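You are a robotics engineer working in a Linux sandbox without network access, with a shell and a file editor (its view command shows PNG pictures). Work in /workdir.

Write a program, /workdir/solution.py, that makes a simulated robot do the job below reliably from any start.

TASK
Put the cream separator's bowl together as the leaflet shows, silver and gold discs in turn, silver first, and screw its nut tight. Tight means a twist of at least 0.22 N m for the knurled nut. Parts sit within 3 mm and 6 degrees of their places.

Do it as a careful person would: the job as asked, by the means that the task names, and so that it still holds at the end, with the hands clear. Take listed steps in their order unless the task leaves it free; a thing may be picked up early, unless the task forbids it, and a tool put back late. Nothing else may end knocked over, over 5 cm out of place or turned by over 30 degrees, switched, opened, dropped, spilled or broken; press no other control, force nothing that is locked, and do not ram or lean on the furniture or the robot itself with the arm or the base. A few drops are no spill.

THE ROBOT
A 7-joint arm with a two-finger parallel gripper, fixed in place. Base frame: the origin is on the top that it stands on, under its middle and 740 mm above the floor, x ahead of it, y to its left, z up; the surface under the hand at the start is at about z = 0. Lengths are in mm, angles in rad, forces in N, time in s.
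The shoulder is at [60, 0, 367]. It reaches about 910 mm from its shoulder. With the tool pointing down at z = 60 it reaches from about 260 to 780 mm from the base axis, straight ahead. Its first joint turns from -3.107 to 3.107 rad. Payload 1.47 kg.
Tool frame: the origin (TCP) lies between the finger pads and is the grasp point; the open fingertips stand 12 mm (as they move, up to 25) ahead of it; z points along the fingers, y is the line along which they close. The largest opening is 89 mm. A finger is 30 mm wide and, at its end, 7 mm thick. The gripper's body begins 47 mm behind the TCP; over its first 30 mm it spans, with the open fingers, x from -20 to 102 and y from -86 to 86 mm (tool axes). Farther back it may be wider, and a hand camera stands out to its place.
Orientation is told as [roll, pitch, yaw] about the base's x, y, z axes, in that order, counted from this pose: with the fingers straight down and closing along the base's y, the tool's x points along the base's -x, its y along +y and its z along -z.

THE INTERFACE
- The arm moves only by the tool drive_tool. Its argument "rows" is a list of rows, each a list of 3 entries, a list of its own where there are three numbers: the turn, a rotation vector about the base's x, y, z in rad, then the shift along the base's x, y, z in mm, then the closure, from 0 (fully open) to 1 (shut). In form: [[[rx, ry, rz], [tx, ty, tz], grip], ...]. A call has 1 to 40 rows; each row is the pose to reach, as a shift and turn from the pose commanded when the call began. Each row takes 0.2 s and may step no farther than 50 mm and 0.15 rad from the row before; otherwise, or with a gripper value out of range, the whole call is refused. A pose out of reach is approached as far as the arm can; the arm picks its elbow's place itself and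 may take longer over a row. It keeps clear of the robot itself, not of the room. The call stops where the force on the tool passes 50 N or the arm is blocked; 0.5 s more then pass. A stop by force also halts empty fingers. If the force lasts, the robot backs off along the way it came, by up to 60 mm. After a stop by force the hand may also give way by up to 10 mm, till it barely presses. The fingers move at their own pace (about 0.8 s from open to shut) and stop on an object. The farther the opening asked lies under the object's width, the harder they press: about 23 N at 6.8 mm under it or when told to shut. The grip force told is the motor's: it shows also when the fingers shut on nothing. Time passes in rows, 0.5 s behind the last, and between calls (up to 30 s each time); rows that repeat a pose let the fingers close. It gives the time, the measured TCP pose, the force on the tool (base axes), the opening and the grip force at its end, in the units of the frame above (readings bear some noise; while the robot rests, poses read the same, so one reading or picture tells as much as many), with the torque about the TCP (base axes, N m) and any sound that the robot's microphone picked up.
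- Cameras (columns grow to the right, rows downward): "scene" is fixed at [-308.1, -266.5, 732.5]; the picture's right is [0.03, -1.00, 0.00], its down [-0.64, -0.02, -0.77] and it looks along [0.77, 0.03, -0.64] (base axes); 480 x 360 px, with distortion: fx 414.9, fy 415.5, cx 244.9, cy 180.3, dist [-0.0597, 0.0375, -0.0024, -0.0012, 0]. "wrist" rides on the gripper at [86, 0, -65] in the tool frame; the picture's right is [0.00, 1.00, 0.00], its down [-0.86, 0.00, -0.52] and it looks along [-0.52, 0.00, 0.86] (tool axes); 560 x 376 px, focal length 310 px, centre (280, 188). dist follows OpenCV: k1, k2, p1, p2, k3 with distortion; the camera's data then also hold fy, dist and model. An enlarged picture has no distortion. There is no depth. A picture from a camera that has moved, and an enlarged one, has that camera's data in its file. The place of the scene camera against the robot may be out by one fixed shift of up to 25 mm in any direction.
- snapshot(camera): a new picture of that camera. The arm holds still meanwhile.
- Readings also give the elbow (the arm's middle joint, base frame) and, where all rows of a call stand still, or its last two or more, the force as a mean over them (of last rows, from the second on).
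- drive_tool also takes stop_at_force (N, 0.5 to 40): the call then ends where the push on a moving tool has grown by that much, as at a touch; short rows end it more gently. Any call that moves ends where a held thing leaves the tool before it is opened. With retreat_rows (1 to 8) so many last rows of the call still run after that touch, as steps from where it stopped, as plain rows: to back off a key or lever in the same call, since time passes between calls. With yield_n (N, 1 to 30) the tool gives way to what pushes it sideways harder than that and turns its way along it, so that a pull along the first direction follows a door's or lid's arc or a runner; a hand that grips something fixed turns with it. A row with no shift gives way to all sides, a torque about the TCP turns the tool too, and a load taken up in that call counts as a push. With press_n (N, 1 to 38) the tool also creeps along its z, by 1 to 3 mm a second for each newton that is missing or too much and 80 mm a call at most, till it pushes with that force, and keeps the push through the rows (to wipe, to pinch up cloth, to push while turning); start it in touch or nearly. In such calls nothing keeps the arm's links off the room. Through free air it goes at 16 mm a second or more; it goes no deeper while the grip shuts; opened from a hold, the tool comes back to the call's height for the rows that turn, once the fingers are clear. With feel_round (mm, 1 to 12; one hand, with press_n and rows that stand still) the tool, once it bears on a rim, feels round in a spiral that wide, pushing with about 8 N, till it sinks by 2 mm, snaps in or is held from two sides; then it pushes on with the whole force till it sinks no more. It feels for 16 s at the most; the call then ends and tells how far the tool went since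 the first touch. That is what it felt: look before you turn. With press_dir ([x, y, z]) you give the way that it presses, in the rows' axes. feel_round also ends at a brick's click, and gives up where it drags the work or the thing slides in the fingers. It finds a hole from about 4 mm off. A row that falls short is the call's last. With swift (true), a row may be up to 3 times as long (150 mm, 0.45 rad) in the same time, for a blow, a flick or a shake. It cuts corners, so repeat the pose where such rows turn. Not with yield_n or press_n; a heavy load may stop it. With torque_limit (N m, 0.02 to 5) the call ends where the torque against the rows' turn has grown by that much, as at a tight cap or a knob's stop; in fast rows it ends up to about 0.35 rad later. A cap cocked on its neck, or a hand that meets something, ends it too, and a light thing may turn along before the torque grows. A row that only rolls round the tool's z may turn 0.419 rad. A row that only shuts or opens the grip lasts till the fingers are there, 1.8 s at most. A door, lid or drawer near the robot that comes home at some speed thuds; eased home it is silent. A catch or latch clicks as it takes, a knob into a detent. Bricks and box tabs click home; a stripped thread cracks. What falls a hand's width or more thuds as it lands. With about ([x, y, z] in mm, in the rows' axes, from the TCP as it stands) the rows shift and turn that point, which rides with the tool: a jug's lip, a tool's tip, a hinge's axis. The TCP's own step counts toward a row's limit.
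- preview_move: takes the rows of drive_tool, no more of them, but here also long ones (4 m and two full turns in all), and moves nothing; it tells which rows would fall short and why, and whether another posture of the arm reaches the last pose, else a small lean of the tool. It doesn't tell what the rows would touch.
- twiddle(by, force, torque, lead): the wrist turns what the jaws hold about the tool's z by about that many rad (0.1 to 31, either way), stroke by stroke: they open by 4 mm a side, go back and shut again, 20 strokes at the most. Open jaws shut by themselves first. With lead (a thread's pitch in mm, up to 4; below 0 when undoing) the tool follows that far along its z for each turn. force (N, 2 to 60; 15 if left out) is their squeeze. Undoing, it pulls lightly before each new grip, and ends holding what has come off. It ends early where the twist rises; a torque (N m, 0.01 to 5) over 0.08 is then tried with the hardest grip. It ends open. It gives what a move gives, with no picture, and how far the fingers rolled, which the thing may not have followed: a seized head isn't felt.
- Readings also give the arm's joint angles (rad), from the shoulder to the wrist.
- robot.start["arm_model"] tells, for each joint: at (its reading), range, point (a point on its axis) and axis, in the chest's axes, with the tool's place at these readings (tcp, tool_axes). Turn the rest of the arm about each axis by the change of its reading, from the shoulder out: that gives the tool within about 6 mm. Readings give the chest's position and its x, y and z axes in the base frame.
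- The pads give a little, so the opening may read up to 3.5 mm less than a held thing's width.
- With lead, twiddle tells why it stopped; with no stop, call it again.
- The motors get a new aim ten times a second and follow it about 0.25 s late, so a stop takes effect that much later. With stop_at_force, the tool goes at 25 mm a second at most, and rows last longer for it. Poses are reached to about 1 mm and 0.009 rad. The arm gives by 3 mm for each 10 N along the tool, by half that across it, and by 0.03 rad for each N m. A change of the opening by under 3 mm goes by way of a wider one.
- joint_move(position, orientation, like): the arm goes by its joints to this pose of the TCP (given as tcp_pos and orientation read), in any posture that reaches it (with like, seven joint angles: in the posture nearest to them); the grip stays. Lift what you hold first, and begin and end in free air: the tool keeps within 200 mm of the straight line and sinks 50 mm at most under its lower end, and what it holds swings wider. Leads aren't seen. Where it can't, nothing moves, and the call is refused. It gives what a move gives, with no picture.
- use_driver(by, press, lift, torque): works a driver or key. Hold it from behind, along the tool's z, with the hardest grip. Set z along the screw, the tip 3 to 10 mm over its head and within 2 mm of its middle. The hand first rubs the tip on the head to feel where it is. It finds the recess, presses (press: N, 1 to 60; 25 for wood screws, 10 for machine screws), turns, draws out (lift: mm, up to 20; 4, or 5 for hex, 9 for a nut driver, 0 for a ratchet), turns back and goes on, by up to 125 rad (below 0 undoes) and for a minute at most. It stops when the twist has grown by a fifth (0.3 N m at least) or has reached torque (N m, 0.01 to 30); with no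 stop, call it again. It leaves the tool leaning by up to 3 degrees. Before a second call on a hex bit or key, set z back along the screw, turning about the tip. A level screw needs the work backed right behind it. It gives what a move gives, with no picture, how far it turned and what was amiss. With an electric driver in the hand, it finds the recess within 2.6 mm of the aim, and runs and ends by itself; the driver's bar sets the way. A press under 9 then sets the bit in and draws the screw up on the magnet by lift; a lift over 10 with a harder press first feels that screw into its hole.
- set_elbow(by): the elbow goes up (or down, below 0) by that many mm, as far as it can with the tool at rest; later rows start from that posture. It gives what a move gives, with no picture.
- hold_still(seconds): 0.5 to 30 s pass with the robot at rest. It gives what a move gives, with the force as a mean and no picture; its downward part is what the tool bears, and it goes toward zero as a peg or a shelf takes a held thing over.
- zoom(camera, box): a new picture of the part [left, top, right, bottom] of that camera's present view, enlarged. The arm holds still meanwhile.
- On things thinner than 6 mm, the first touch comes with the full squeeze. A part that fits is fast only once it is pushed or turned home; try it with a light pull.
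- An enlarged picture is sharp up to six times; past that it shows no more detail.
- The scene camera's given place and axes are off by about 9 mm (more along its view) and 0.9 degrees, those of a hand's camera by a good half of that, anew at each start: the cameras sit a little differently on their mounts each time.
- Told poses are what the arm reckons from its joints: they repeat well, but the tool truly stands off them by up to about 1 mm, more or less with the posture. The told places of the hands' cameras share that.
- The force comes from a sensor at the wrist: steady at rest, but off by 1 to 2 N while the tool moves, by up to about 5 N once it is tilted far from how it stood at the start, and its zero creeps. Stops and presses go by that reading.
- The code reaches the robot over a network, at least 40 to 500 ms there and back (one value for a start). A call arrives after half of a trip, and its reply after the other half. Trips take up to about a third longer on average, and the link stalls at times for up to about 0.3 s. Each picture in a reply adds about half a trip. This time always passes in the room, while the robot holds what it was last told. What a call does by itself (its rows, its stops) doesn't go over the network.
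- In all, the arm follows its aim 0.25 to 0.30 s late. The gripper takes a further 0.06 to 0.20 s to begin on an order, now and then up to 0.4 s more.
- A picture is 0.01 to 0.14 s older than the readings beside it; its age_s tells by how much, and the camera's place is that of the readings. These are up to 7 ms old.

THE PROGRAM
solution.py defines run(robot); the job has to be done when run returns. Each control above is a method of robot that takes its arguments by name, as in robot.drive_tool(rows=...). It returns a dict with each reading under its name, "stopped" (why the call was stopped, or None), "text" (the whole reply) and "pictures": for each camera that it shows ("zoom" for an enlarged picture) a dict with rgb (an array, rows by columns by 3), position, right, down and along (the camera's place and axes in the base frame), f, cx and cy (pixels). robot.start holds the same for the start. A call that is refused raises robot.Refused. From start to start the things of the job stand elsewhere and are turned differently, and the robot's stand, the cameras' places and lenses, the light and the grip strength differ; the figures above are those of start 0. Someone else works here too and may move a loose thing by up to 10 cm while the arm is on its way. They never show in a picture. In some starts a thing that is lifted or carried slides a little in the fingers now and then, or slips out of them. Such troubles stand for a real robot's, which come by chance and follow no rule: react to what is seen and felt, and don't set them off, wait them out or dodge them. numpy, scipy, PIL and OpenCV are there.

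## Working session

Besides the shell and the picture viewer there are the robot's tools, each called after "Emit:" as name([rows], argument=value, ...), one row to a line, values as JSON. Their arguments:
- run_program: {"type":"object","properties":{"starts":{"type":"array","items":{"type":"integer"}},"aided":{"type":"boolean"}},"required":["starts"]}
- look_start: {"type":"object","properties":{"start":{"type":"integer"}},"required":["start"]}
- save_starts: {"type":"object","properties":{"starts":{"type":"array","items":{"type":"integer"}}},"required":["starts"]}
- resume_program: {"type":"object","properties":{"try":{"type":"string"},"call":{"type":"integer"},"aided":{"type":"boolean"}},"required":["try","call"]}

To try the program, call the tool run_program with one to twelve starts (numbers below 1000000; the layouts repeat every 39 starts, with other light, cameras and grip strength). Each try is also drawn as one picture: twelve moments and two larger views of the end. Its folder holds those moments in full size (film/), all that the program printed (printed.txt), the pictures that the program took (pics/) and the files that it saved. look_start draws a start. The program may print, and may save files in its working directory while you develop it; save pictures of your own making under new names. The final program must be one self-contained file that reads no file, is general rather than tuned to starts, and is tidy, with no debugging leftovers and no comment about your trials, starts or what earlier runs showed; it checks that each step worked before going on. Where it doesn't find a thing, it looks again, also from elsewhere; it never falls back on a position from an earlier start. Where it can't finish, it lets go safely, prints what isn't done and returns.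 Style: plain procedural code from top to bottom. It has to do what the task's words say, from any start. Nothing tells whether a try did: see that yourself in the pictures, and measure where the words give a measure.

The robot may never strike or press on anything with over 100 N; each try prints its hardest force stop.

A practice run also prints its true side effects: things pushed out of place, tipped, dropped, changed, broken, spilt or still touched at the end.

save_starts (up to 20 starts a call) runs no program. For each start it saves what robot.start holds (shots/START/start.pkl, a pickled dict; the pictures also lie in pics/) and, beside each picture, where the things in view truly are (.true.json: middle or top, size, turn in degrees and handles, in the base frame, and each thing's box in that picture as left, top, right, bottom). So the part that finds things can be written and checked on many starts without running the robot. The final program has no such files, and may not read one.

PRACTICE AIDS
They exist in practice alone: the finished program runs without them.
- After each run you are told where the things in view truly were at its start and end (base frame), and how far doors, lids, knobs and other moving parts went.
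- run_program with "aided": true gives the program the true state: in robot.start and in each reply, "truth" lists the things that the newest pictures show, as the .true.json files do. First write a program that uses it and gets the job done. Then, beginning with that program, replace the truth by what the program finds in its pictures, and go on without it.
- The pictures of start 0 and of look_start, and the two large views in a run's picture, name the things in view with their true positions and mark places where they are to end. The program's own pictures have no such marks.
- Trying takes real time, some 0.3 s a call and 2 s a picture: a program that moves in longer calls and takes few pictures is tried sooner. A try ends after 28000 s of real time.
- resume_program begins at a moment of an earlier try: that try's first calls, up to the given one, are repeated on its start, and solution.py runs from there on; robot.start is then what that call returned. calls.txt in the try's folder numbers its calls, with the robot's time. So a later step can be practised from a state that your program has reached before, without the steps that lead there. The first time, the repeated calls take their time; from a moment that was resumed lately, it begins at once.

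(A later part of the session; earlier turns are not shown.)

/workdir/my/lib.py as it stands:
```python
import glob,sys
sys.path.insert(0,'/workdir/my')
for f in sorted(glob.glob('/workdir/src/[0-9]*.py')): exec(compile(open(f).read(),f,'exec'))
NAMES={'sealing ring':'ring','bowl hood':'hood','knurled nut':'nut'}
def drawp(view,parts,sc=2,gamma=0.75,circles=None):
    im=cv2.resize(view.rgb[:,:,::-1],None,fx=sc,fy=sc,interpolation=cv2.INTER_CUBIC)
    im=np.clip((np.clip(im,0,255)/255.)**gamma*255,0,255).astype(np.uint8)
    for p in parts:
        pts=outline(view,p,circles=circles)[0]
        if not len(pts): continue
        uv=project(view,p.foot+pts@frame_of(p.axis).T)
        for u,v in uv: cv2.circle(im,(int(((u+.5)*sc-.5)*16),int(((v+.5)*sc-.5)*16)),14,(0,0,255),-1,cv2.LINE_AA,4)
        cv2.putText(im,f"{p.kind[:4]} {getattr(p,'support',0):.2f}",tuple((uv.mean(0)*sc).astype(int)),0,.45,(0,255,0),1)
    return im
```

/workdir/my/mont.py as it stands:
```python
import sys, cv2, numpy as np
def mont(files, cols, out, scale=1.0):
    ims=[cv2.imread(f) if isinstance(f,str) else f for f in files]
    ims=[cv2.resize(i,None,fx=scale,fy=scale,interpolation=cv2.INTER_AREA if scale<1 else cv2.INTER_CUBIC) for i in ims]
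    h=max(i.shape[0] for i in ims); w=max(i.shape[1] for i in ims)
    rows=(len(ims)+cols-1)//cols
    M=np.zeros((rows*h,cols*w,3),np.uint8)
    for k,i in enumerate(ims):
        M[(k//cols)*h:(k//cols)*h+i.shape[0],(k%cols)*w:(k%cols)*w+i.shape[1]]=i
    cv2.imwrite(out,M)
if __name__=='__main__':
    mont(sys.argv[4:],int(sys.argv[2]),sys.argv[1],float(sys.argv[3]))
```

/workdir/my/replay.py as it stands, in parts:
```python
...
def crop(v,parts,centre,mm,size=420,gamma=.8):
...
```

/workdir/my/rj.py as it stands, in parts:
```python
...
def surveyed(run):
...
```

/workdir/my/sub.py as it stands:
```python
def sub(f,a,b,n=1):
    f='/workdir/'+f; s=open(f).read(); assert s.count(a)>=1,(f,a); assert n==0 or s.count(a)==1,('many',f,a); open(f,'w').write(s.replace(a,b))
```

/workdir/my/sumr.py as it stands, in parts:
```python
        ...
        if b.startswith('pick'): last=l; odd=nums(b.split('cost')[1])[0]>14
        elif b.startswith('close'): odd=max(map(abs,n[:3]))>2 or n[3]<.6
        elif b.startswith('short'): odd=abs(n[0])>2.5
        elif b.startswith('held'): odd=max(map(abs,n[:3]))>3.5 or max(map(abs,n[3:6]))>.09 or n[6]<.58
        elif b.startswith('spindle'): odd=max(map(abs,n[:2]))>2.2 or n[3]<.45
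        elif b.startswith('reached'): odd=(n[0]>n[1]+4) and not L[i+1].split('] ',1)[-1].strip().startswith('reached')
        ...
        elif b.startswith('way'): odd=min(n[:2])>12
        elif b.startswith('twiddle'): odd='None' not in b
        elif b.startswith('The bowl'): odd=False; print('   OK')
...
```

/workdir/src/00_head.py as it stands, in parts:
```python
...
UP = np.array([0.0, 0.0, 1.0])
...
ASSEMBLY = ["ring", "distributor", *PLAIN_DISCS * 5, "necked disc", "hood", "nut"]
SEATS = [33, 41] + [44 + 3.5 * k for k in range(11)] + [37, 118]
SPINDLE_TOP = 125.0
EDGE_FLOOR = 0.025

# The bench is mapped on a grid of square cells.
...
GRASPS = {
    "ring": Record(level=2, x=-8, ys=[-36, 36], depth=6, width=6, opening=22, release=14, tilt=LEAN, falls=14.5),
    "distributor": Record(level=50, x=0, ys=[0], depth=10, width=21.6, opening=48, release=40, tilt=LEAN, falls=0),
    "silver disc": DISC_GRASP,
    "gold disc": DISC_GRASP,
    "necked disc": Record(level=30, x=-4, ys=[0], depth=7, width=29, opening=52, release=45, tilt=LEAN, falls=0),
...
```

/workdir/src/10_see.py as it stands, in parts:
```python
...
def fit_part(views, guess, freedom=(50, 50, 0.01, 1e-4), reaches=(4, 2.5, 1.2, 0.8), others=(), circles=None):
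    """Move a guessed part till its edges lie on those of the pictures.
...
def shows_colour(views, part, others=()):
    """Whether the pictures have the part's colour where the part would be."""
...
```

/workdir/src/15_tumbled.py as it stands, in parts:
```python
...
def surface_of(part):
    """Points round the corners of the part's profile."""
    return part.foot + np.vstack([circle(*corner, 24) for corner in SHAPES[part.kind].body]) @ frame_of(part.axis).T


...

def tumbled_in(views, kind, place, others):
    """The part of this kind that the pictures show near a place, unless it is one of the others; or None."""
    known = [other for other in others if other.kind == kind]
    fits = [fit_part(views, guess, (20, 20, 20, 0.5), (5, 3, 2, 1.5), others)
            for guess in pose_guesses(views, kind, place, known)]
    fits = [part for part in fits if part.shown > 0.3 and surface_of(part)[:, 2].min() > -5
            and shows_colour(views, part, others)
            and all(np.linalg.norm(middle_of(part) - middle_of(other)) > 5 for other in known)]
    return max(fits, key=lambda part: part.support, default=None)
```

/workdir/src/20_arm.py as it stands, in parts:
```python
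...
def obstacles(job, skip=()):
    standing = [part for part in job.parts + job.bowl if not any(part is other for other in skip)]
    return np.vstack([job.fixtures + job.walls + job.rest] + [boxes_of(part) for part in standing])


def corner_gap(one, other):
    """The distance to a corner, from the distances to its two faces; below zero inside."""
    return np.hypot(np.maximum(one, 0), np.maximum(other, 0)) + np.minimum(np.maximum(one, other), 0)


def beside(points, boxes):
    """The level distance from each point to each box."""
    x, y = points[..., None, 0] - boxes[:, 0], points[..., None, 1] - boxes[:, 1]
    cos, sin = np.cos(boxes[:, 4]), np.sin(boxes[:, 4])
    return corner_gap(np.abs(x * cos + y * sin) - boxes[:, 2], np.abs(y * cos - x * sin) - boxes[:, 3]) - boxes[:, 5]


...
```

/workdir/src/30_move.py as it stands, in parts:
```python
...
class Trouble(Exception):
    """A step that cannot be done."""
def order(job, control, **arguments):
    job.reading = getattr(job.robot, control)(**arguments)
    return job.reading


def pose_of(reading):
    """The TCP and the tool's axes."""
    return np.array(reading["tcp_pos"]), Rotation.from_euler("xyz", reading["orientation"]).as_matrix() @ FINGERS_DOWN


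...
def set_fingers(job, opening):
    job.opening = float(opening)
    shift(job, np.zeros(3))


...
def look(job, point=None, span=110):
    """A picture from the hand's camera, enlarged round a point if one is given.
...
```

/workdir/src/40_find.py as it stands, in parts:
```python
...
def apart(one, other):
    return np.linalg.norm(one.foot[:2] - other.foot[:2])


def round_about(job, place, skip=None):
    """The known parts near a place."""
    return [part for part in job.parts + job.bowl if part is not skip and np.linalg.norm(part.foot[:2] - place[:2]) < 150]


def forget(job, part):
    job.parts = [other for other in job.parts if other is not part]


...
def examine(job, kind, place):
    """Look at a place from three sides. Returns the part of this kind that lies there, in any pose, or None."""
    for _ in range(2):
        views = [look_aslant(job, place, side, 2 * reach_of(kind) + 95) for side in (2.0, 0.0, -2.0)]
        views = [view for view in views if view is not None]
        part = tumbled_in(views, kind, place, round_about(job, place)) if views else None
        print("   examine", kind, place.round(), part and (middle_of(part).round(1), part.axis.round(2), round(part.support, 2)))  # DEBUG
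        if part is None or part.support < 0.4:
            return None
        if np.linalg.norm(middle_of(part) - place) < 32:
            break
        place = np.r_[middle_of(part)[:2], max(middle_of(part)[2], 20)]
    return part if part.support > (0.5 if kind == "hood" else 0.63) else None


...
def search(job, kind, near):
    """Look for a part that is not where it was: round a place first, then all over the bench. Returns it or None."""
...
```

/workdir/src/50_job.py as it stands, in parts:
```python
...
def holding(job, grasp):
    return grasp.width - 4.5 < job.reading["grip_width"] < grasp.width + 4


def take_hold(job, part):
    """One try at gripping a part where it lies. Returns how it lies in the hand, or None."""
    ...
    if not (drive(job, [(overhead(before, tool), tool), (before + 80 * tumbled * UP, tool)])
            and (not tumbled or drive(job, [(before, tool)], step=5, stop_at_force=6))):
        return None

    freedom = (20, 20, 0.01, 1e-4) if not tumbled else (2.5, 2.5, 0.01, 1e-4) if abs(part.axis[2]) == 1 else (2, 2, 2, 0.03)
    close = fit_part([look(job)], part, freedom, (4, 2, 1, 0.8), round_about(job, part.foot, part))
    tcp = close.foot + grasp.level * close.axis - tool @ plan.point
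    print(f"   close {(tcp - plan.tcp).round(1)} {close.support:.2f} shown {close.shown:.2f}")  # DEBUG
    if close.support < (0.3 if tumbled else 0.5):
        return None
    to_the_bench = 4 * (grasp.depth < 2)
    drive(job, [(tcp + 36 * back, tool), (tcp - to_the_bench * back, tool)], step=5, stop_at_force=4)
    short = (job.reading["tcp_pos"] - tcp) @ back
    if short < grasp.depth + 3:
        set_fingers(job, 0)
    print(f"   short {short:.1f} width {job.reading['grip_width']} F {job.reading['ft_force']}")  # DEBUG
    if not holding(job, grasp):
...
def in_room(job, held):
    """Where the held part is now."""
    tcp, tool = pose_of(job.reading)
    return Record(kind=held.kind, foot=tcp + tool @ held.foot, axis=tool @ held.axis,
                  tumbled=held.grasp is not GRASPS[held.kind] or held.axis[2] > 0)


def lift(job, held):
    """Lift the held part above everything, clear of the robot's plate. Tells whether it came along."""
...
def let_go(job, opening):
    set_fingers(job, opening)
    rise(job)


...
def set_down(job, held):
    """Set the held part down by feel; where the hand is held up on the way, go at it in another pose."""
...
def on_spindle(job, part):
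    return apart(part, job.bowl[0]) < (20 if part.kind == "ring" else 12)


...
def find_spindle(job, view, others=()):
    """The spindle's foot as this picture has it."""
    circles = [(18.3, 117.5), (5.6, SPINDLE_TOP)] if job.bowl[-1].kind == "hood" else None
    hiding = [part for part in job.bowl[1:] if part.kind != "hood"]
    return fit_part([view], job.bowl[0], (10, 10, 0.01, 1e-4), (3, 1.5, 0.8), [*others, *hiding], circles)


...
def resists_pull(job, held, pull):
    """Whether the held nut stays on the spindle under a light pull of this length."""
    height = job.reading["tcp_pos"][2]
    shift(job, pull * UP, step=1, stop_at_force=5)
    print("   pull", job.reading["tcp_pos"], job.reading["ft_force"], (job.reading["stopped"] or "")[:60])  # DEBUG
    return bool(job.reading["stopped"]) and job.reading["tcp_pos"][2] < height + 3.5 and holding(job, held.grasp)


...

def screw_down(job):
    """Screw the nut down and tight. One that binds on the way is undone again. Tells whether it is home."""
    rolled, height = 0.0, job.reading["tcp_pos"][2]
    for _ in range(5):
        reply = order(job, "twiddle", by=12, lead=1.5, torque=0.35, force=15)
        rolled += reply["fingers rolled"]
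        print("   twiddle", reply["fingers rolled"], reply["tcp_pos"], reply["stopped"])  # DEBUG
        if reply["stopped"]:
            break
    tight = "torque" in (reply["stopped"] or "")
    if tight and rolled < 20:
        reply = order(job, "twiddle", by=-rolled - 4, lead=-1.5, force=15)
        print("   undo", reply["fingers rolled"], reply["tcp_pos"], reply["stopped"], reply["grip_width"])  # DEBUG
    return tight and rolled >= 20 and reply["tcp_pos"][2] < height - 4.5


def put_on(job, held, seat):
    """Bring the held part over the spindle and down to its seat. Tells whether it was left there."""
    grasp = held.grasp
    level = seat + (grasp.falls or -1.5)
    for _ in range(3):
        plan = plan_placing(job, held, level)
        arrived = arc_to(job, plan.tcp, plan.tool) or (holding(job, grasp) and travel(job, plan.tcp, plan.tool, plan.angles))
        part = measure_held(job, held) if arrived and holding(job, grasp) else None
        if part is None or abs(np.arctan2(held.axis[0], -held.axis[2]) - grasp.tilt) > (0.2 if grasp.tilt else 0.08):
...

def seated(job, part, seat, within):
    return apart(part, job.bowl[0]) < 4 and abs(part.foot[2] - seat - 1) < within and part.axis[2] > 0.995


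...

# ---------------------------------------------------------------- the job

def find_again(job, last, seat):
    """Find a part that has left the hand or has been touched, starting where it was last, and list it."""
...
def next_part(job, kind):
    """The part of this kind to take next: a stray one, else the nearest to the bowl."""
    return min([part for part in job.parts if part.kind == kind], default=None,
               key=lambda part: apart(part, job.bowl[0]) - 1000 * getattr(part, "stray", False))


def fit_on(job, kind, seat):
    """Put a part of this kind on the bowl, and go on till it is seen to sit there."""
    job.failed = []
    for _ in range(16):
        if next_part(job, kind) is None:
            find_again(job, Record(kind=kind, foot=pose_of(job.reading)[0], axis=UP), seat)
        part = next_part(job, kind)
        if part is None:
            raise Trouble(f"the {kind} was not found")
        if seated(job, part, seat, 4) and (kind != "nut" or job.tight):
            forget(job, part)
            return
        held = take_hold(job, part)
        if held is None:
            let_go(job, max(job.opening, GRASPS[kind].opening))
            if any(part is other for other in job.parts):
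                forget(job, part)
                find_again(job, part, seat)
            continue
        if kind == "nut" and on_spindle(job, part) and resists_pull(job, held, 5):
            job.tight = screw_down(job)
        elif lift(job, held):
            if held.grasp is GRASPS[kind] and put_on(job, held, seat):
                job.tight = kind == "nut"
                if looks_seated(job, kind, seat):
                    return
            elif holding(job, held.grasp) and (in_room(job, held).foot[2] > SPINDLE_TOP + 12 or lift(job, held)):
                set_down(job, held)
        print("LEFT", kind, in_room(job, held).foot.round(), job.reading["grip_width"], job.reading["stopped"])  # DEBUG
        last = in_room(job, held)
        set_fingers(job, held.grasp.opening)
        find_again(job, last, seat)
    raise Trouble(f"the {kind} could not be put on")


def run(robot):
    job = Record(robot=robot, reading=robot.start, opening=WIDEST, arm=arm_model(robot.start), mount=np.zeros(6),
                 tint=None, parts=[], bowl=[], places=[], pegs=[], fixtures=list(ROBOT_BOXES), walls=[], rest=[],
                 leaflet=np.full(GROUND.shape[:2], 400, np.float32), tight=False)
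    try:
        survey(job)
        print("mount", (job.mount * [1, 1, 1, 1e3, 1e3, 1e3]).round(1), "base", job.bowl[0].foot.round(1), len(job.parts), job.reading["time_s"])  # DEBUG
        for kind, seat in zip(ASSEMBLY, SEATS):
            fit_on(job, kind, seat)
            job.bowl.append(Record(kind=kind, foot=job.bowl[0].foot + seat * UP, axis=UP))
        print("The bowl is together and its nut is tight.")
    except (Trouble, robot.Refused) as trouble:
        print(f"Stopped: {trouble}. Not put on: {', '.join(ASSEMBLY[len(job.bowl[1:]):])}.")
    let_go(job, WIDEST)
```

```bash
cd /workdir/my && cat > t9.py <<'E'
from rj import *
import sys
ims=[]
def state(run):
    log,job,views=surveyed(run); return log,job
for run,i,k in [('019_start20',68,2),('019_start25',87,3),('019_start26',86,2),('019_start22',68,2)]:
    log,job=state(run)
    job.bowl+= [Record(kind=kk,foot=job.bowl[0].foot+s*UP,axis=UP) for kk,s in list(zip(ASSEMBLY,SEATS))[:k]]
    job.reading=[r for n,_,r in log[:i] if isinstance(r,dict) and 'tcp_pos' in r][-1]
    job.robot=Record(snapshot=lambda camera:{'pictures':{'wrist':log[i][2]['pictures']['zoom']}}); v=look(job)
    base=find_spindle(job,v); guess=Record(kind=ASSEMBLY[k],foot=base.foot+SEATS[k]*UP,axis=UP)
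    part=fit_part([v],guess,(1.5,1.5,4,.1),(3,1.5,.8),job.bowl[:2])
    print(run,base.foot-job.bowl[0].foot,base.support,part.foot-guess.foot,part.support,(v.position-base.foot).round())
    ims+=[crop(v,[(guess,job.bowl[:2],None),(base,job.bowl[1:],None)],base.foot+75*UP,120),crop(v,[(part,job.bowl[:2],None)],base.foot+75*UP,120)]
mont(ims,4,'m1.png',.9)
E
python3 t9.py; cd ../runs; python3 - <<'E'
import glob,re,collections,numpy as np
c=collections.defaultdict(list); z=collections.defaultdict(list)
for f in glob.glob('01[3459]*/out.txt'):
    n=0
    for l in open(f):
        m=re.search(r'pick (.*) at',l)
        if m: k=m[1]
        m=re.search(r'close \[.*\] ([\d.]+)',l)
        if m: c[k].append(float(m[1]))
        m=re.search(r'seat \[(.*?)\]',l)
        if m: z[k if 'disc' not in k or 'neck' in k else min(n,6)].append(float(m[1].split()[2])); n+=1
for k,v in c.items(): print(k,sorted(v)[:8])
for k,v in z.items(): print(k,np.percentile(v,[0,10,50,90,100]).round(1))
E
```

```text
019_start20 [ 0.23  0.39 -0.  ] 0.7643192488262911 [-0.19  2.88  9.01] 0.7441589662684999 [  2.  40. 258.]
019_start25 [-1.71 -0.58 -0.  ] 0.5039906103286385 [0.46 2.43 7.08] 0.8042087542087542 [ 12.  30. 264.]
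019_start26 [-0.34  0.42  0.  ] 0.7394366197183099 [0.31 0.9  5.47] 0.7699134199134199 [ -2.  32. 262.]
019_start22 [-1.18 -0.47 -0.  ] 0.757981220657277 [-0.56  0.71  5.15] 0.7598124098124098 [-24.  20. 268.]
ring [0.52, 0.57, 0.6, 0.61, 0.61, 0.62, 0.64, 0.64]
distributor [0.06, 0.6, 0.63, 0.65, 0.66, 0.72, 0.78, 0.78]
silver disc [0.0, 0.4, 0.53, 0.57, 0.59, 0.59, 0.6, 0.61]
gold disc [0.52, 0.54, 0.57, 0.59, 0.6, 0.63, 0.65, 0.67]
necked disc [0.46, 0.5, 0.58, 0.64, 0.74, 0.77, 0.78, 0.78]
hood [0.11, 0.52, 0.54, 0.55, 0.56, 0.7, 0.73, 0.76]
nut [0.49, 0.56, 0.57, 0.58, 0.59, 0.59, 0.59, 0.61]
ring [-1.4 -1.4 -0.4  0.3  0.9]
distributor [-1.6 -0.1  0.5  1.7  2.4]
2 [ 0.9  2.4  4.1  5.5 12.6]
3 [-1.7 -0.2  0.6  2.3  7.1]
4 [0.6 1.1 2.8 3.8 4.8]
5 [-0.6  0.5  0.9  3.7  3.9]
6 [-2.3  0.1  1.4  2.5  4.6]
necked disc [-2.  -1.  -0.2  0.6  1. ]
hood [-3.2 -2.3 -1.5 -0.3  3.4]
nut [1.5 1.7 2.7 3.7 4.8]
```

View /workdir/my/m1.png

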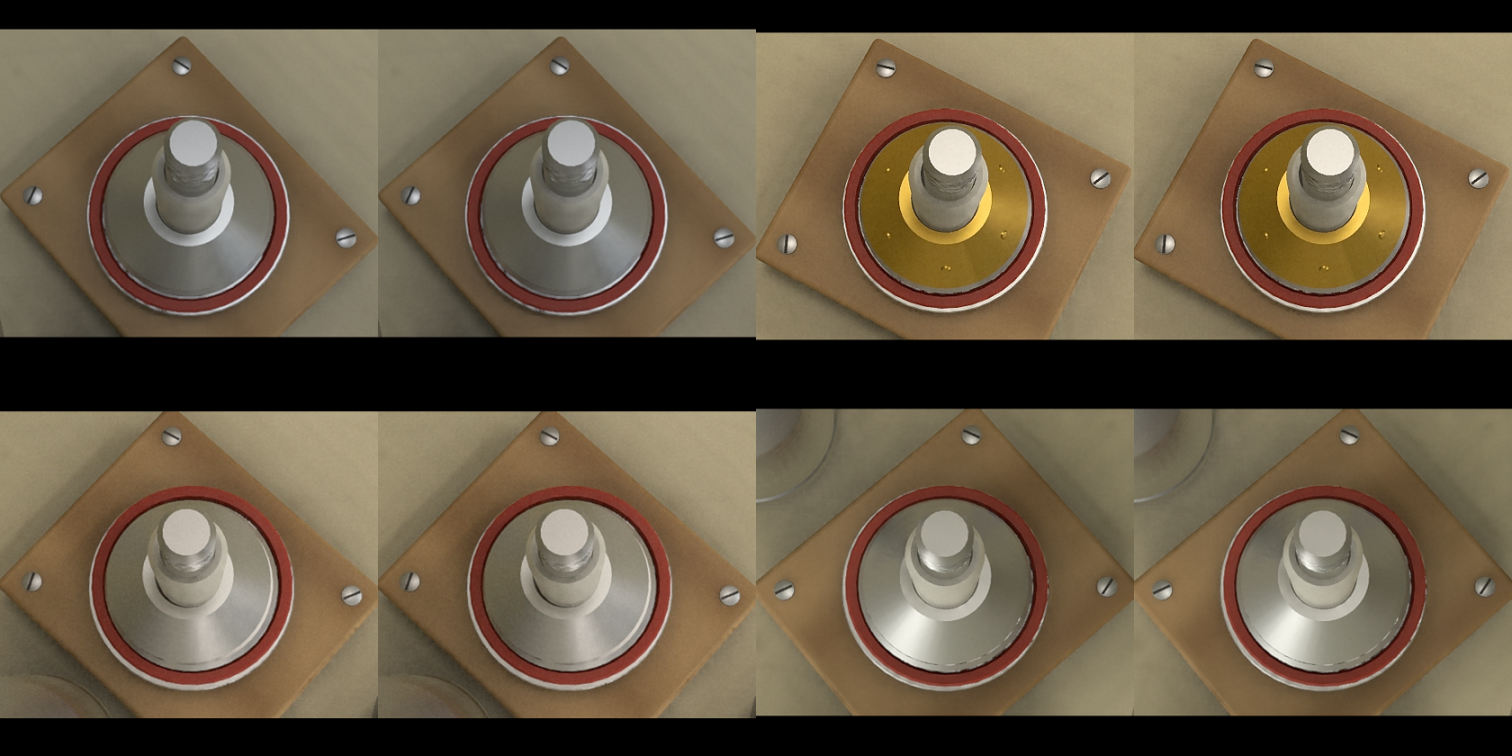

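```bash
cd /workdir/my && python3 - <<'E'
from sub import sub
H,T,F,J='src/00_head.py','src/15_tumbled.py','src/40_find.py','src/50_job.py'
sub(H,'''EDGE_FLOOR = 0.025
''','''NUT_TURNS = 24.0  # the least that the nut turns from the thread's start to its seat
EDGE_FLOOR = 0.025  # the weakest step in log brightness that counts as an edge
SURE_FIT = {"ring": 0.63, "distributor": 0.63, "silver disc": 0.7, "gold disc": 0.7, "necked disc": 0.6,
            "hood": 0.5, "nut": 0.7}
''')
sub(T,'''def tumbled_in(views, kind, place, others):
    """The part of this kind that the pictures show near a place, unless it is one of the others; or None."""
''','''def sunk_in(part, boxes):
    """How deep the part would be in the bench or in one of these obstacles."""
    points = surface_of(part)
    return -min(points[:, 2].min(), corner_gap(beside(points, boxes), points[:, 2:] - boxes[:, 6]).min())


def tumbled_in(views, kind, place, others, boxes):
    """The part of this kind that the pictures show near a place, unless it is one of the others; or None."""
''')
sub(T,'''part.shown > 0.3 and surface_of(part)[:, 2].min() > -5
            and shows_colour(views, part, others)
''','''part.shown > 0.3 and sunk_in(part, boxes) < 5.5 and shows_colour(views, part, others)
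''')
sub(F,'round_about(job, place)) if views else None','round_about(job, place), obstacles(job, job.parts)) if views else None')
sub(F,'part.support > (0.5 if kind == "hood" else 0.63)','part.support > SURE_FIT[kind]')
sub(J,'(0.3 if tumbled else 0.5)','(0.3 if tumbled else 0.4)')
s=open('/workdir/'+J).read()
a=s.index('def screw_down'); b=s.index('def put_on')
s=s[:a]+'''def screw_down(job):
    """Screw the nut on till it is tight. Tells whether it also made all the turns down to its seat."""
    rolled = 0.0
    for _ in range(5):
        reply = order(job, "twiddle", by=12, lead=1.5, torque=0.35, force=15)
        rolled += reply["fingers rolled"]
        print("   twiddle", round(rolled, 1), reply["tcp_pos"], reply["stopped"])  # DEBUG
        if reply["stopped"]:
            break
    job.tight = "torque" in (reply["stopped"] or "")
    return job.tight and rolled > NUT_TURNS


def unscrew(job):
    """Undo a nut that has bound above its seat."""
    order(job, "twiddle", by=-30, lead=-1.5, force=40)
    print("   undo", job.reading["fingers rolled"], job.reading["tcp_pos"], job.reading["stopped"], job.reading["grip_width"])  # DEBUG
    job.tight = False


'''+s[b:]
a=s.index('def seated'); b=s.index('# ---------------------------------------------------------------- the job')
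s=s[:a]+'''def seated(job, part, seat, above):
    return apart(part, job.bowl[0]) < 4 and -4.5 < part.foot[2] - seat < above and part.axis[2] > 0.995


def on_seat(base, kind, seat):
    return Record(kind=kind, foot=base.foot + seat * UP, axis=UP)


def looks_seated(job, kind, seat):
    """Whether a picture from beside the spindle shows the part on its seat."""
    view = look(job, job.bowl[0].foot + 80 * UP, 95)
    guess = on_seat(find_spindle(job, view), kind, seat)
    part = fit_part([view], guess, (1.5, 1.5, 4, 0.1), (3, 1.5, 0.8), job.bowl[:2])
    print(f"   seat {(part.foot - guess.foot).round(1)} tilt {part.axis[:2].round(3)} {part.support:.2f}")  # DEBUG
    return part.support > 0.45 and seated(job, part, seat, 6.5) and shows_colour([view], part, job.bowl[:2])


'''+s[b:]
a=s.index('def fit_on'); b=s.index('def run')
s=s[:a]+'''def fit_on(job, kind, seat):
    """Put a part of this kind on the bowl, and go on till it is seen to sit there."""
    job.failed = []
    for _ in range(16):
        if next_part(job, kind) is None:
            find_again(job, Record(kind=kind, foot=pose_of(job.reading)[0], axis=UP), seat)
        part = next_part(job, kind)
        if part is None:
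            raise Trouble(f"the {kind} was not found")
        if (job.tight and seated(job, part, seat, 2.5)) if kind == "nut" else seated(job, part, seat, 5):
            forget(job, part)
            return
        held = take_hold(job, part)
        if held is None:
            let_go(job, max(job.opening, GRASPS[kind].opening))
            if any(part is other for other in job.parts):
                forget(job, part)
                find_again(job, part, seat)
            continue
        left_on_seat = False
        if kind == "nut" and on_spindle(job, part) and resists_pull(job, held, 5):
            (unscrew if job.tight else screw_down)(job)
        elif lift(job, held):
            left_on_seat = held.grasp is GRASPS[kind] and put_on(job, held, seat)
            if left_on_seat and looks_seated(job, kind, seat):
                return
            if not left_on_seat and holding(job, held.grasp):
                if in_room(job, held).foot[2] > SPINDLE_TOP + 12 or lift(job, held):
                    set_down(job, held)
        last = on_seat(job.bowl[0], kind, seat) if left_on_seat else in_room(job, held)
        print("LEFT", kind, last.foot.round(), job.reading["grip_width"], job.reading["stopped"])  # DEBUG
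        set_fingers(job, held.grasp.opening)
        find_again(job, last, seat)
    raise Trouble(f"the {kind} could not be put on")


'''+s[b:]
open('/workdir/'+J,'w').write(s)
sub(J,'job.bowl.append(Record(kind=kind, foot=job.bowl[0].foot + seat * UP, axis=UP))','job.bowl.append(on_seat(job.bowl[0], kind, seat))')
sub('my/sumr.py',"odd='None' not in b","odd='None' not in b and n[0]<29")
sub('my/sumr.py',"odd=max(map(abs,n[:3]))>2 or n[3]<.6","odd=max(map(abs,n[:3]))>2.5 or n[3]<.5")
sub('my/sumr.py',"odd=max(map(abs,n[:2]))>2.2 or n[3]<.45","odd=max(map(abs,n[:2]))>2.2 or n[3]<.35")
E
cat > t9.py <<'E'
from rj import *
log,job,views=surveyed('019_start20')
for k,(kind,seat) in enumerate(zip(ASSEMBLY,SEATS)):
    p=on_seat(job.bowl[0],kind,seat); print(kind,round(sunk_in(p,obstacles(job,job.parts)),1),end='; '); job.bowl.append(p)
print([(p.kind,round(sunk_in(p,obstacles(job,job.parts)),1)) for p in job.parts])
E
python3 t9.py; cd ..; sh mk.sh
```

```text
ring 1.0; distributor 1.0; silver disc -0.6; gold disc -0.5; silver disc -0.5; gold disc -0.5; silver disc -0.5; gold disc -0.5; silver disc -0.5; gold disc -0.5; silver disc -0.5; gold disc -0.5; necked disc -0.5; hood -0.6; nut 1.1; [('silver disc', np.float64(0.6)), ('silver disc', np.float64(0.6)), ('ring', np.float64(-12.0)), ('silver disc', np.float64(0.6)), ('gold disc', np.float64(0.6)), ('silver disc', np.float64(0.6)), ('nut', np.float64(0.1)), ('gold disc', np.float64(0.6)), ('hood', np.float64(-0.0)), ('necked disc', np.float64(-0.0)), ('silver disc', np.float64(0.6)), ('gold disc', np.float64(0.6)), ('gold disc', np.float64(0.6)), ('distributor', np.float64(-0.0)), ('gold disc', np.float64(0.6))]
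```

Emit:
run_program(starts=[27,28,29,30,31,32,33,35,37,38])

```text
start 27: the program ran to its end; ended at 749 s after 355 calls; force stops 0; side effects: none; picture: runs/020_start27/film.png
truly, at the start (base frame, mm): silver disc middle [694.0, 276.0, 32.0], turned -130.0 degrees; gold disc middle [658.0, 365.0, 32.0], turned -130.0 degrees; silver disc middle [600.0, 296.0, 32.0], turned -130.0 degrees; gold disc middle [788.0, 255.0, 32.0], turned -130.0 degrees; silver disc middle [672.0, 118.0, 32.0], turned -130.0 degrees; gold disc middle [752.0, 344.0, 32.0], turned -130.0 degrees; silver disc middle [542.0, 227.0, 32.0], turned -130.0 degrees; gold disc middle [636.0, 207.0, 32.0], turned -130.0 degrees; silver disc middle [578.0, 138.0, 32.0], turned -130.0 degrees; gold disc middle [730.0, 186.0, 32.0], turned -130.0 degrees; sealing ring middle [583.0, -46.0, 14.0], turned -135.0 degrees; distributor middle [429.0, -197.0, 31.0], turned -60.0 degrees; necked disc middle [356.0, -93.0, 17.0], turned 49.0 degrees; bowl hood middle [509.0, 45.0, 41.0], turned -19.0 degrees; knurled nut middle [433.0, 359.0, 7.0], turned 176.0 degrees; ring rest middle [583.0, -46.0, 6.0], turned -135.0 degrees
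truly, at the end (base frame, mm): sealing ring middle [396.0, 85.0, 35.0], turned -97.0 degrees; bowl hood middle [396.0, 85.0, 77.0], turned 0.0 degrees; knurled nut middle [396.0, 85.0, 125.0], turned 164.0 degrees; ring rest middle [583.0, -45.0, 6.0], turned -135.0 degrees; drying board middle [665.0, 241.0, 22.0], turned -130.0 degrees
[353] The bowl is together and its nut is tight.

start 28: the program ran to its end; ended at 964 s after 493 calls; force stops 0; side effects: none; picture: runs/020_start28/film.png
truly, at the start (base frame, mm): silver disc middle [314.0, -6.0, 32.0], turned -47.0 degrees; gold disc middle [221.0, -31.0, 32.0], turned -47.0 degrees; silver disc middle [282.0, -97.0, 32.0], turned -47.0 degrees; gold disc middle [346.0, 85.0, 32.0], turned -47.0 degrees; silver disc middle [468.0, -47.0, 32.0], turned -47.0 degrees; gold disc middle [253.0, 60.0, 32.0], turned -47.0 degrees; silver disc middle [344.0, -163.0, 32.0], turned -47.0 degrees; gold disc middle [375.0, -72.0, 32.0], turned -47.0 degrees; silver disc middle [437.0, -138.0, 32.0], turned -47.0 degrees; gold disc middle [407.0, 19.0, 32.0], turned -47.0 degrees; sealing ring middle [634.0, -104.0, 14.0], turned -43.0 degrees; distributor middle [811.0, -244.0, 31.0], turned -23.0 degrees; necked disc middle [650.0, -253.0, 17.0], turned -44.0 degrees; bowl hood middle [547.0, -176.0, 41.0], turned -61.0 degrees; knurled nut middle [468.0, 95.0, 7.0], turned -127.0 degrees; drying board middle [345.0, -39.0, 22.0], turned -47.0 degrees
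truly, at the end (base frame, mm): gold disc middle [859.0, -335.0, 8.0], turned -33.0 degrees; silver disc middle [282.0, -97.0, 32.0], turned -47.0 degrees; gold disc middle [346.0, 85.0, 32.0], turned -47.0 degrees; silver disc middle [517.0, -276.0, 66.0], turned -60.0 degrees; gold disc middle [253.0, 60.0, 32.0], turned -47.0 degrees; silver disc middle [517.0, -276.0, 59.0], turned 0.0 degrees; gold disc middle [517.0, -276.0, 56.0], turned -26.0 degrees; silver disc middle [517.0, -276.0, 52.0], turned -77.0 degrees; gold disc middle [517.0, -276.0, 63.0], turned -53.0 degrees; sealing ring middle [517.0, -276.0, 35.0], turned -72.0 degrees; necked disc middle [650.0, -253.0, 17.0], turned -44.0 degrees; ring rest middle [635.0, -104.0, 6.0], turned -43.0 degrees
[491] Stopped: the gold disc could not be put on. Not put on: gold disc, silver disc, gold disc, silver disc, gold disc, necked disc, hood, nut.

start 29: the program ran to its end; ended at 705 s after 324 calls; force stops 0; side effects: none; picture: runs/020_start29/film.png
truly, at the start (base frame, mm): silver disc middle [601.0, 369.0, 32.0], turned -150.0 degrees; gold disc middle [597.0, 465.0, 32.0], turned -150.0 degrees; silver disc middle [519.0, 419.0, 32.0], turned -150.0 degrees; gold disc middle [683.0, 318.0, 32.0], turned -150.0 degrees; silver disc middle [528.0, 227.0, 32.0], turned -150.0 degrees; gold disc middle [679.0, 414.0, 32.0], turned -150.0 degrees; silver disc middle [442.0, 374.0, 32.0], turned -150.0 degrees; gold disc middle [523.0, 323.0, 32.0], turned -150.0 degrees; silver disc middle [446.0, 278.0, 32.0], turned -150.0 degrees; gold disc middle [605.0, 273.0, 32.0], turned -150.0 degrees; sealing ring middle [513.0, 25.0, 14.0], turned -135.0 degrees;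 distributor middle [315.0, -110.0, 31.0], turned 176.0 degrees; necked disc middle [409.0, -29.0, 17.0], turned 12.0 degrees; bowl hood middle [257.0, 79.0, 41.0], turned -116.0 degrees; knurled nut middle [628.0, 121.0, 7.0], turned 172.0 degrees
truly, at the end (base frame, mm): sealing ring middle [326.0, 156.0, 35.0], turned -78.0 degrees; bowl hood middle [325.0, 156.0, 77.0], turned -71.0 degrees; knurled nut middle [325.0, 156.0, 125.0], turned 142.0 degrees; ring rest middle [512.0, 25.0, 6.0], turned -135.0 degrees; drying board middle [562.0, 346.0, 22.0], turned -150.0 degrees
[322] The bowl is together and its nut is tight.

start 30: the program ran to its end; ended at 628 s after 299 calls; force stops 0; side effects: none; picture: runs/020_start30/film.png
truly, at the start (base frame, mm): silver disc middle [252.0, 697.0, 32.0], turned -100.0 degrees; gold disc middle [176.0, 755.0, 32.0], turned -100.0 degrees; silver disc middle [161.0, 667.0, 32.0], turned -100.0 degrees; gold disc middle [344.0, 727.0, 32.0], turned -100.0 degrees; silver disc middle [313.0, 549.0, 32.0], turned -100.0 degrees; gold disc middle [268.0, 785.0, 32.0], turned -100.0 degrees; silver disc middle [146.0, 578.0, 32.0], turned -100.0 degrees; gold disc middle [237.0, 608.0, 32.0], turned -100.0 degrees; silver disc middle [222.0, 519.0, 32.0], turned -100.0 degrees; gold disc middle [329.0, 638.0, 32.0], turned -100.0 degrees; sealing ring middle [428.0, 355.0, 14.0], turned -82.0 degrees; distributor middle [476.0, 150.0, 31.0], turned -180.0 degrees; necked disc middle [260.0, 186.0, 17.0], turned 46.0 degrees; bowl hood middle [314.0, 361.0, 41.0], turned -77.0 degrees; knurled nut middle [440.0, 592.0, 7.0], turned -128.0 degrees; ring rest middle [428.0, 355.0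, 6.0], turned -82.0 degrees
truly, at the end (base frame, mm): sealing ring middle [220.0, 340.0, 35.0], turned -40.0 degrees; bowl hood middle [219.0, 341.0, 77.0], turned -62.0 degrees; knurled nut middle [220.0, 340.0, 125.0], turned -108.0 degrees; ring rest middle [428.0, 355.0, 6.0], turned -82.0 degrees; drying board middle [245.0, 652.0, 22.0], turned -100.0 degrees; separator leaflet middle [599.0, 480.0, 133.0], turned -90.0 degrees
[297] The bowl is together and its nut is tight.

start 31: the program ran to its end; ended at 683 s after 323 calls; force stops 0; side effects: none; picture: runs/020_start31/film.png
truly, at the start (base frame, mm): silver disc middle [652.0, 306.0, 32.0], turned -130.0 degrees; gold disc middle [615.0, 395.0, 32.0], turned -130.0 degrees; silver disc middle [558.0, 325.0, 32.0], turned -130.0 degrees; gold disc middle [746.0, 286.0, 32.0], turned -130.0 degrees; silver disc middle [632.0, 147.0, 32.0], turned -130.0 degrees; gold disc middle [709.0, 375.0, 32.0], turned -130.0 degrees; silver disc middle [500.0, 256.0, 32.0], turned -130.0 degrees; gold disc middle [595.0, 236.0, 32.0], turned -130.0 degrees; silver disc middle [537.0, 167.0, 32.0], turned -130.0 degrees; gold disc middle [689.0, 217.0, 32.0], turned -130.0 degrees; sealing ring middle [568.0, -58.0, 14.0], turned -133.0 degrees; distributor middle [340.0, -192.0, 31.0], turned 37.0 degrees; necked disc middle [276.0, -83.0, 17.0], turned -173.0 degrees; bowl hood middle [508.0, 35.0, 41.0], turned -141.0 degrees; knurled nut middle [708.0, 74.0, 7.0], turned 128.0 degrees; drying board middle [623.0, 271.0, 22.0], turned -130.0 degrees
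truly, at the end (base frame, mm): sealing ring middle [396.0, 84.0, 35.0], turned -104.0 degrees; bowl hood middle [397.0, 85.0, 77.0], turned -130.0 degrees; knurled nut middle [396.0, 85.0, 125.0], turned 132.0 degrees; ring rest middle [570.0, -58.0, 6.0], turned -133.0 degrees; drying board middle [623.0, 271.0, 22.0], turned -130.0 degrees
[321] The bowl is together and its nut is tight.

start 32: the program ran to its end; ended at 601 s after 301 calls; force stops 0; side effects: none; picture: runs/020_start32/film.png
truly, at the start (base frame, mm): silver disc middle [341.0, -11.0, 32.0], turned -41.0 degrees; gold disc middle [252.0, -46.0, 32.0], turned -41.0 degrees; silver disc middle [319.0, -105.0, 32.0], turned -41.0 degrees; gold disc middle [363.0, 82.0, 32.0], turned -41.0 degrees; silver disc middle [499.0, -36.0, 32.0], turned -41.0 degrees; gold disc middle [273.0, 48.0, 32.0], turned -41.0 degrees; silver disc middle [387.0, -164.0, 32.0], turned -41.0 degrees; gold disc middle [409.0, -70.0, 32.0], turned -41.0 degrees; silver disc middle [477.0, -129.0, 32.0], turned -41.0 degrees; gold disc middle [431.0, 23.0, 32.0], turned -41.0 degrees; sealing ring middle [698.0, -78.0, 14.0], turned -47.0 degrees; distributor middle [856.0, -202.0, 31.0], turned -66.0 degrees; necked disc middle [683.0, -355.0, 17.0], turned 19.0 degrees; bowl hood middle [606.0, -145.0, 41.0], turned -35.0 degrees; knurled nut middle [535.0, 90.0, 7.0], turned 111.0 degrees; drying board middle [375.0, -41.0, 22.0], turned -41.0 degrees
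truly, at the end (base frame, mm): sealing ring middle [552.0, -241.0, 35.0], turned -78.0 degrees; bowl hood middle [552.0, -240.0, 77.0], turned -46.0 degrees; knurled nut middle [552.0, -240.0, 125.0], turned 91.0 degrees; drying board middle [375.0, -41.0, 22.0], turned -41.0 degrees; ring rest middle [697.0, -79.0, 6.0], turned -48.0 degrees; separator leaflet middle [720.0, 127.0, 133.0], turned -45.0 degrees
[299] The bowl is together and its nut is tight.

start 33: the program ran to its end; ended at 746 s after 304 calls; force stops 0; side effects: none; picture: runs/020_start33/film.png
truly, at the start (base frame, mm): silver disc middle [272.0, 678.0, 32.0], turned -93.0 degrees; gold disc middle [189.0, 727.0, 32.0], turned -93.0 degrees; silver disc middle [185.0, 637.0, 32.0], turned -93.0 degrees; gold disc middle [359.0, 719.0, 32.0], turned -93.0 degrees; silver disc middle [351.0, 539.0, 32.0], turned -93.0 degrees; gold disc middle [276.0, 768.0, 32.0], turned -93.0 degrees; silver disc middle [181.0, 547.0, 32.0], turned -93.0 degrees; gold disc middle [268.0, 588.0, 32.0], turned -93.0 degrees; silver disc middle [264.0, 498.0, 32.0], turned -93.0 degrees; gold disc middle [355.0, 629.0, 32.0], turned -93.0 degrees; sealing ring middle [430.0, 332.0, 14.0], turned -80.0 degrees; distributor middle [389.0, 151.0, 31.0], turned 39.0 degrees; necked disc middle [221.0, 236.0, 17.0], turned 86.0 degrees; bowl hood middle [309.0, 380.0, 41.0], turned -67.0 degrees; knurled nut middle [445.0, 534.0, 7.0], turned -157.0 degrees; ring rest middle [430.0, 332.0, 6.0], turned -80.0 degrees
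truly, at the end (base frame, mm): sealing ring middle [221.0, 340.0, 35.0], turned -31.0 degrees; bowl hood middle [221.0, 340.0, 77.0], turned -68.0 degrees; knurled nut middle [220.0, 340.0, 125.0], turned -139.0 degrees; ring rest middle [429.0, 333.0, 6.0], turned -81.0 degrees; drying board middle [270.0, 633.0, 22.0], turned -93.0 degrees
[302] The bowl is together and its nut is tight.

start 35: the program ran to its end; ended at 706 s after 322 calls; force stops 0; side effects: none; picture: runs/020_start35/film.png
truly, at the start (base frame, mm): silver disc middle [646.0, 344.0, 32.0], turned -129.0 degrees; gold disc middle [608.0, 432.0, 32.0], turned -129.0 degrees; silver disc middle [552.0, 363.0, 32.0], turned -129.0 degrees; gold disc middle [740.0, 326.0, 32.0], turned -129.0 degrees; silver disc middle [627.0, 186.0, 32.0], turned -129.0 degrees; gold disc middle [703.0, 414.0, 32.0], turned -129.0 degrees; silver disc middle [495.0, 293.0, 32.0], turned -129.0 degrees; gold disc middle [589.0, 274.0, 32.0], turned -129.0 degrees; silver disc middle [533.0, 204.0, 32.0], turned -129.0 degrees; gold disc middle [684.0, 256.0, 32.0], turned -129.0 degrees; sealing ring middle [656.0, 32.0, 14.0], turned -135.0 degrees; distributor middle [258.0, -154.0, 31.0], turned -97.0 degrees; necked disc middle [331.0, -20.0, 17.0], turned 32.0 degrees; bowl hood middle [470.0, -6.0, 41.0], turned 123.0 degrees; knurled nut middle [526.0, -132.0, 7.0], turned -51.0 degrees; ring rest middle [656.0, 32.0, 6.0], turned -135.0 degrees
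truly, at the end (base frame, mm): sealing ring middle [396.0, 85.0, 35.0], turned -108.0 degrees; bowl hood middle [397.0, 85.0, 77.0], turned 125.0 degrees; knurled nut middle [396.0, 85.0, 125.0], turned 21.0 degrees; ring rest middle [656.0, 32.0, 6.0], turned -135.0 degrees; drying board middle [618.0, 309.0, 22.0], turned -129.0 degrees
[320] The bowl is together and its nut is tight.

start 37: the program ran to its end; ended at 1045 s after 462 calls; force stops 0; side effects: none; picture: runs/020_start37/film.png
truly, at the start (base frame, mm): silver disc middle [295.0, -73.0, 32.0], turned -44.0 degrees; gold disc middle [203.0, -102.0, 32.0], turned -44.0 degrees; silver disc middle [268.0, -165.0, 32.0], turned -44.0 degrees; gold disc middle [322.0, 20.0, 32.0], turned -44.0 degrees; silver disc middle [451.0, -106.0, 32.0], turned -44.0 degrees; gold disc middle [231.0, -10.0, 32.0], turned -44.0 degrees; silver disc middle [332.0, -228.0, 32.0], turned -44.0 degrees; gold disc middle [359.0, -135.0, 32.0], turned -44.0 degrees; silver disc middle [424.0, -198.0, 32.0], turned -44.0 degrees; gold disc middle [387.0, -43.0, 32.0], turned -44.0 degrees; sealing ring middle [730.0, -195.0, 14.0], turned -41.0 degrees; distributor middle [836.0, -294.0, 31.0], turned -89.0 degrees; necked disc middle [665.0, -344.0, 17.0], turned -150.0 degrees; bowl hood middle [594.0, -228.0, 41.0], turned -20.0 degrees; knurled nut middle [387.0, 69.0, 7.0], turned 81.0 degrees; drying board middle [327.0, -104.0, 22.0], turned -44.0 degrees
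truly, at the end (base frame, mm): silver disc middle [295.0, -73.0, 32.0], turned -44.0 degrees; gold disc middle [203.0, -102.0, 32.0], turned -44.0 degrees; silver disc middle [268.0, -165.0, 32.0], turned -44.0 degrees; gold disc middle [322.0, 20.0, 32.0], turned -44.0 degrees; gold disc middle [231.0, -10.0, 32.0], turned -44.0 degrees; silver disc middle [599.0, -59.0, 8.0], turned 2.0 degrees; gold disc middle [552.0, -312.0, 56.0], turned -12.0 degrees; gold disc middle [552.0, -311.0, 63.0], turned -50.0 degrees; sealing ring middle [552.0, -312.0, 35.0], turned -96.0 degrees; distributor middle [552.0, -311.0, 72.0], turned 169.0 degrees; necked disc middle [665.0, -344.0, 17.0], turned -150.0 degrees; bowl hood middle [594.0, -228.0, 41.0], turned -20.0 degrees; knurled nut middle [387.0, 69.0, 7.0], turned 81.0 degrees; separator leaflet middle [729.0, 54.0, 133.0], turned -44.0 degrees; ring rest middle [730.0, -195.0, 6.0], turned -41.0 degrees; drying board middle [327.0, -104.0, 22.0], turned -44.0 degrees
[461] Stopped: the silver disc could not be put on. Not put on: silver disc, gold disc, silver disc, gold disc, silver disc, gold disc, necked disc, hood, nut.

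start 38: the program ran to its end; ended at 584 s after 298 calls; force stops 0; side effects: none; picture: runs/020_start38/film.png
truly, at the start (base frame, mm): silver disc middle [416.0, 77.0, 32.0], turned -49.0 degrees; gold disc middle [322.0, 56.0, 32.0], turned -49.0 degrees; silver disc middle [381.0, -12.0, 32.0], turned -49.0 degrees; gold disc middle [451.0, 167.0, 32.0], turned -49.0 degrees; silver disc middle [569.0, 31.0, 32.0], turned -49.0 degrees; gold disc middle [357.0, 145.0, 32.0], turned -49.0 degrees; silver disc middle [440.0, -80.0, 32.0], turned -49.0 degrees; gold disc middle [475.0, 9.0, 32.0], turned -49.0 degrees; silver disc middle [534.0, -59.0, 32.0], turned -49.0 degrees; gold disc middle [510.0, 99.0, 32.0], turned -49.0 degrees; sealing ring middle [682.0, -53.0, 14.0], turned -45.0 degrees; distributor middle [758.0, -144.0, 31.0], turned 87.0 degrees; necked disc middle [712.0, -303.0, 17.0], turned -73.0 degrees; bowl hood middle [615.0, -146.0, 41.0], turned -32.0 degrees; knurled nut middle [615.0, -315.0, 7.0], turned 43.0 degrees; drying board middle [446.0, 43.0, 22.0], turned -49.0 degrees
truly, at the end (base frame, mm): sealing ring middle [552.0, -240.0, 35.0], turned -78.0 degrees; bowl hood middle [552.0, -240.0, 77.0], turned -43.0 degrees; knurled nut middle [552.0, -240.0, 125.0], turned 24.0 degrees; ring rest middle [682.0, -54.0, 6.0], turned -46.0 degrees; drying board middle [446.0, 43.0, 22.0], turned -49.0 degrees; separator leaflet middle [720.0, 127.0, 133.0], turned -45.0 degrees
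[296] The bowl is together and its nut is tight.
```

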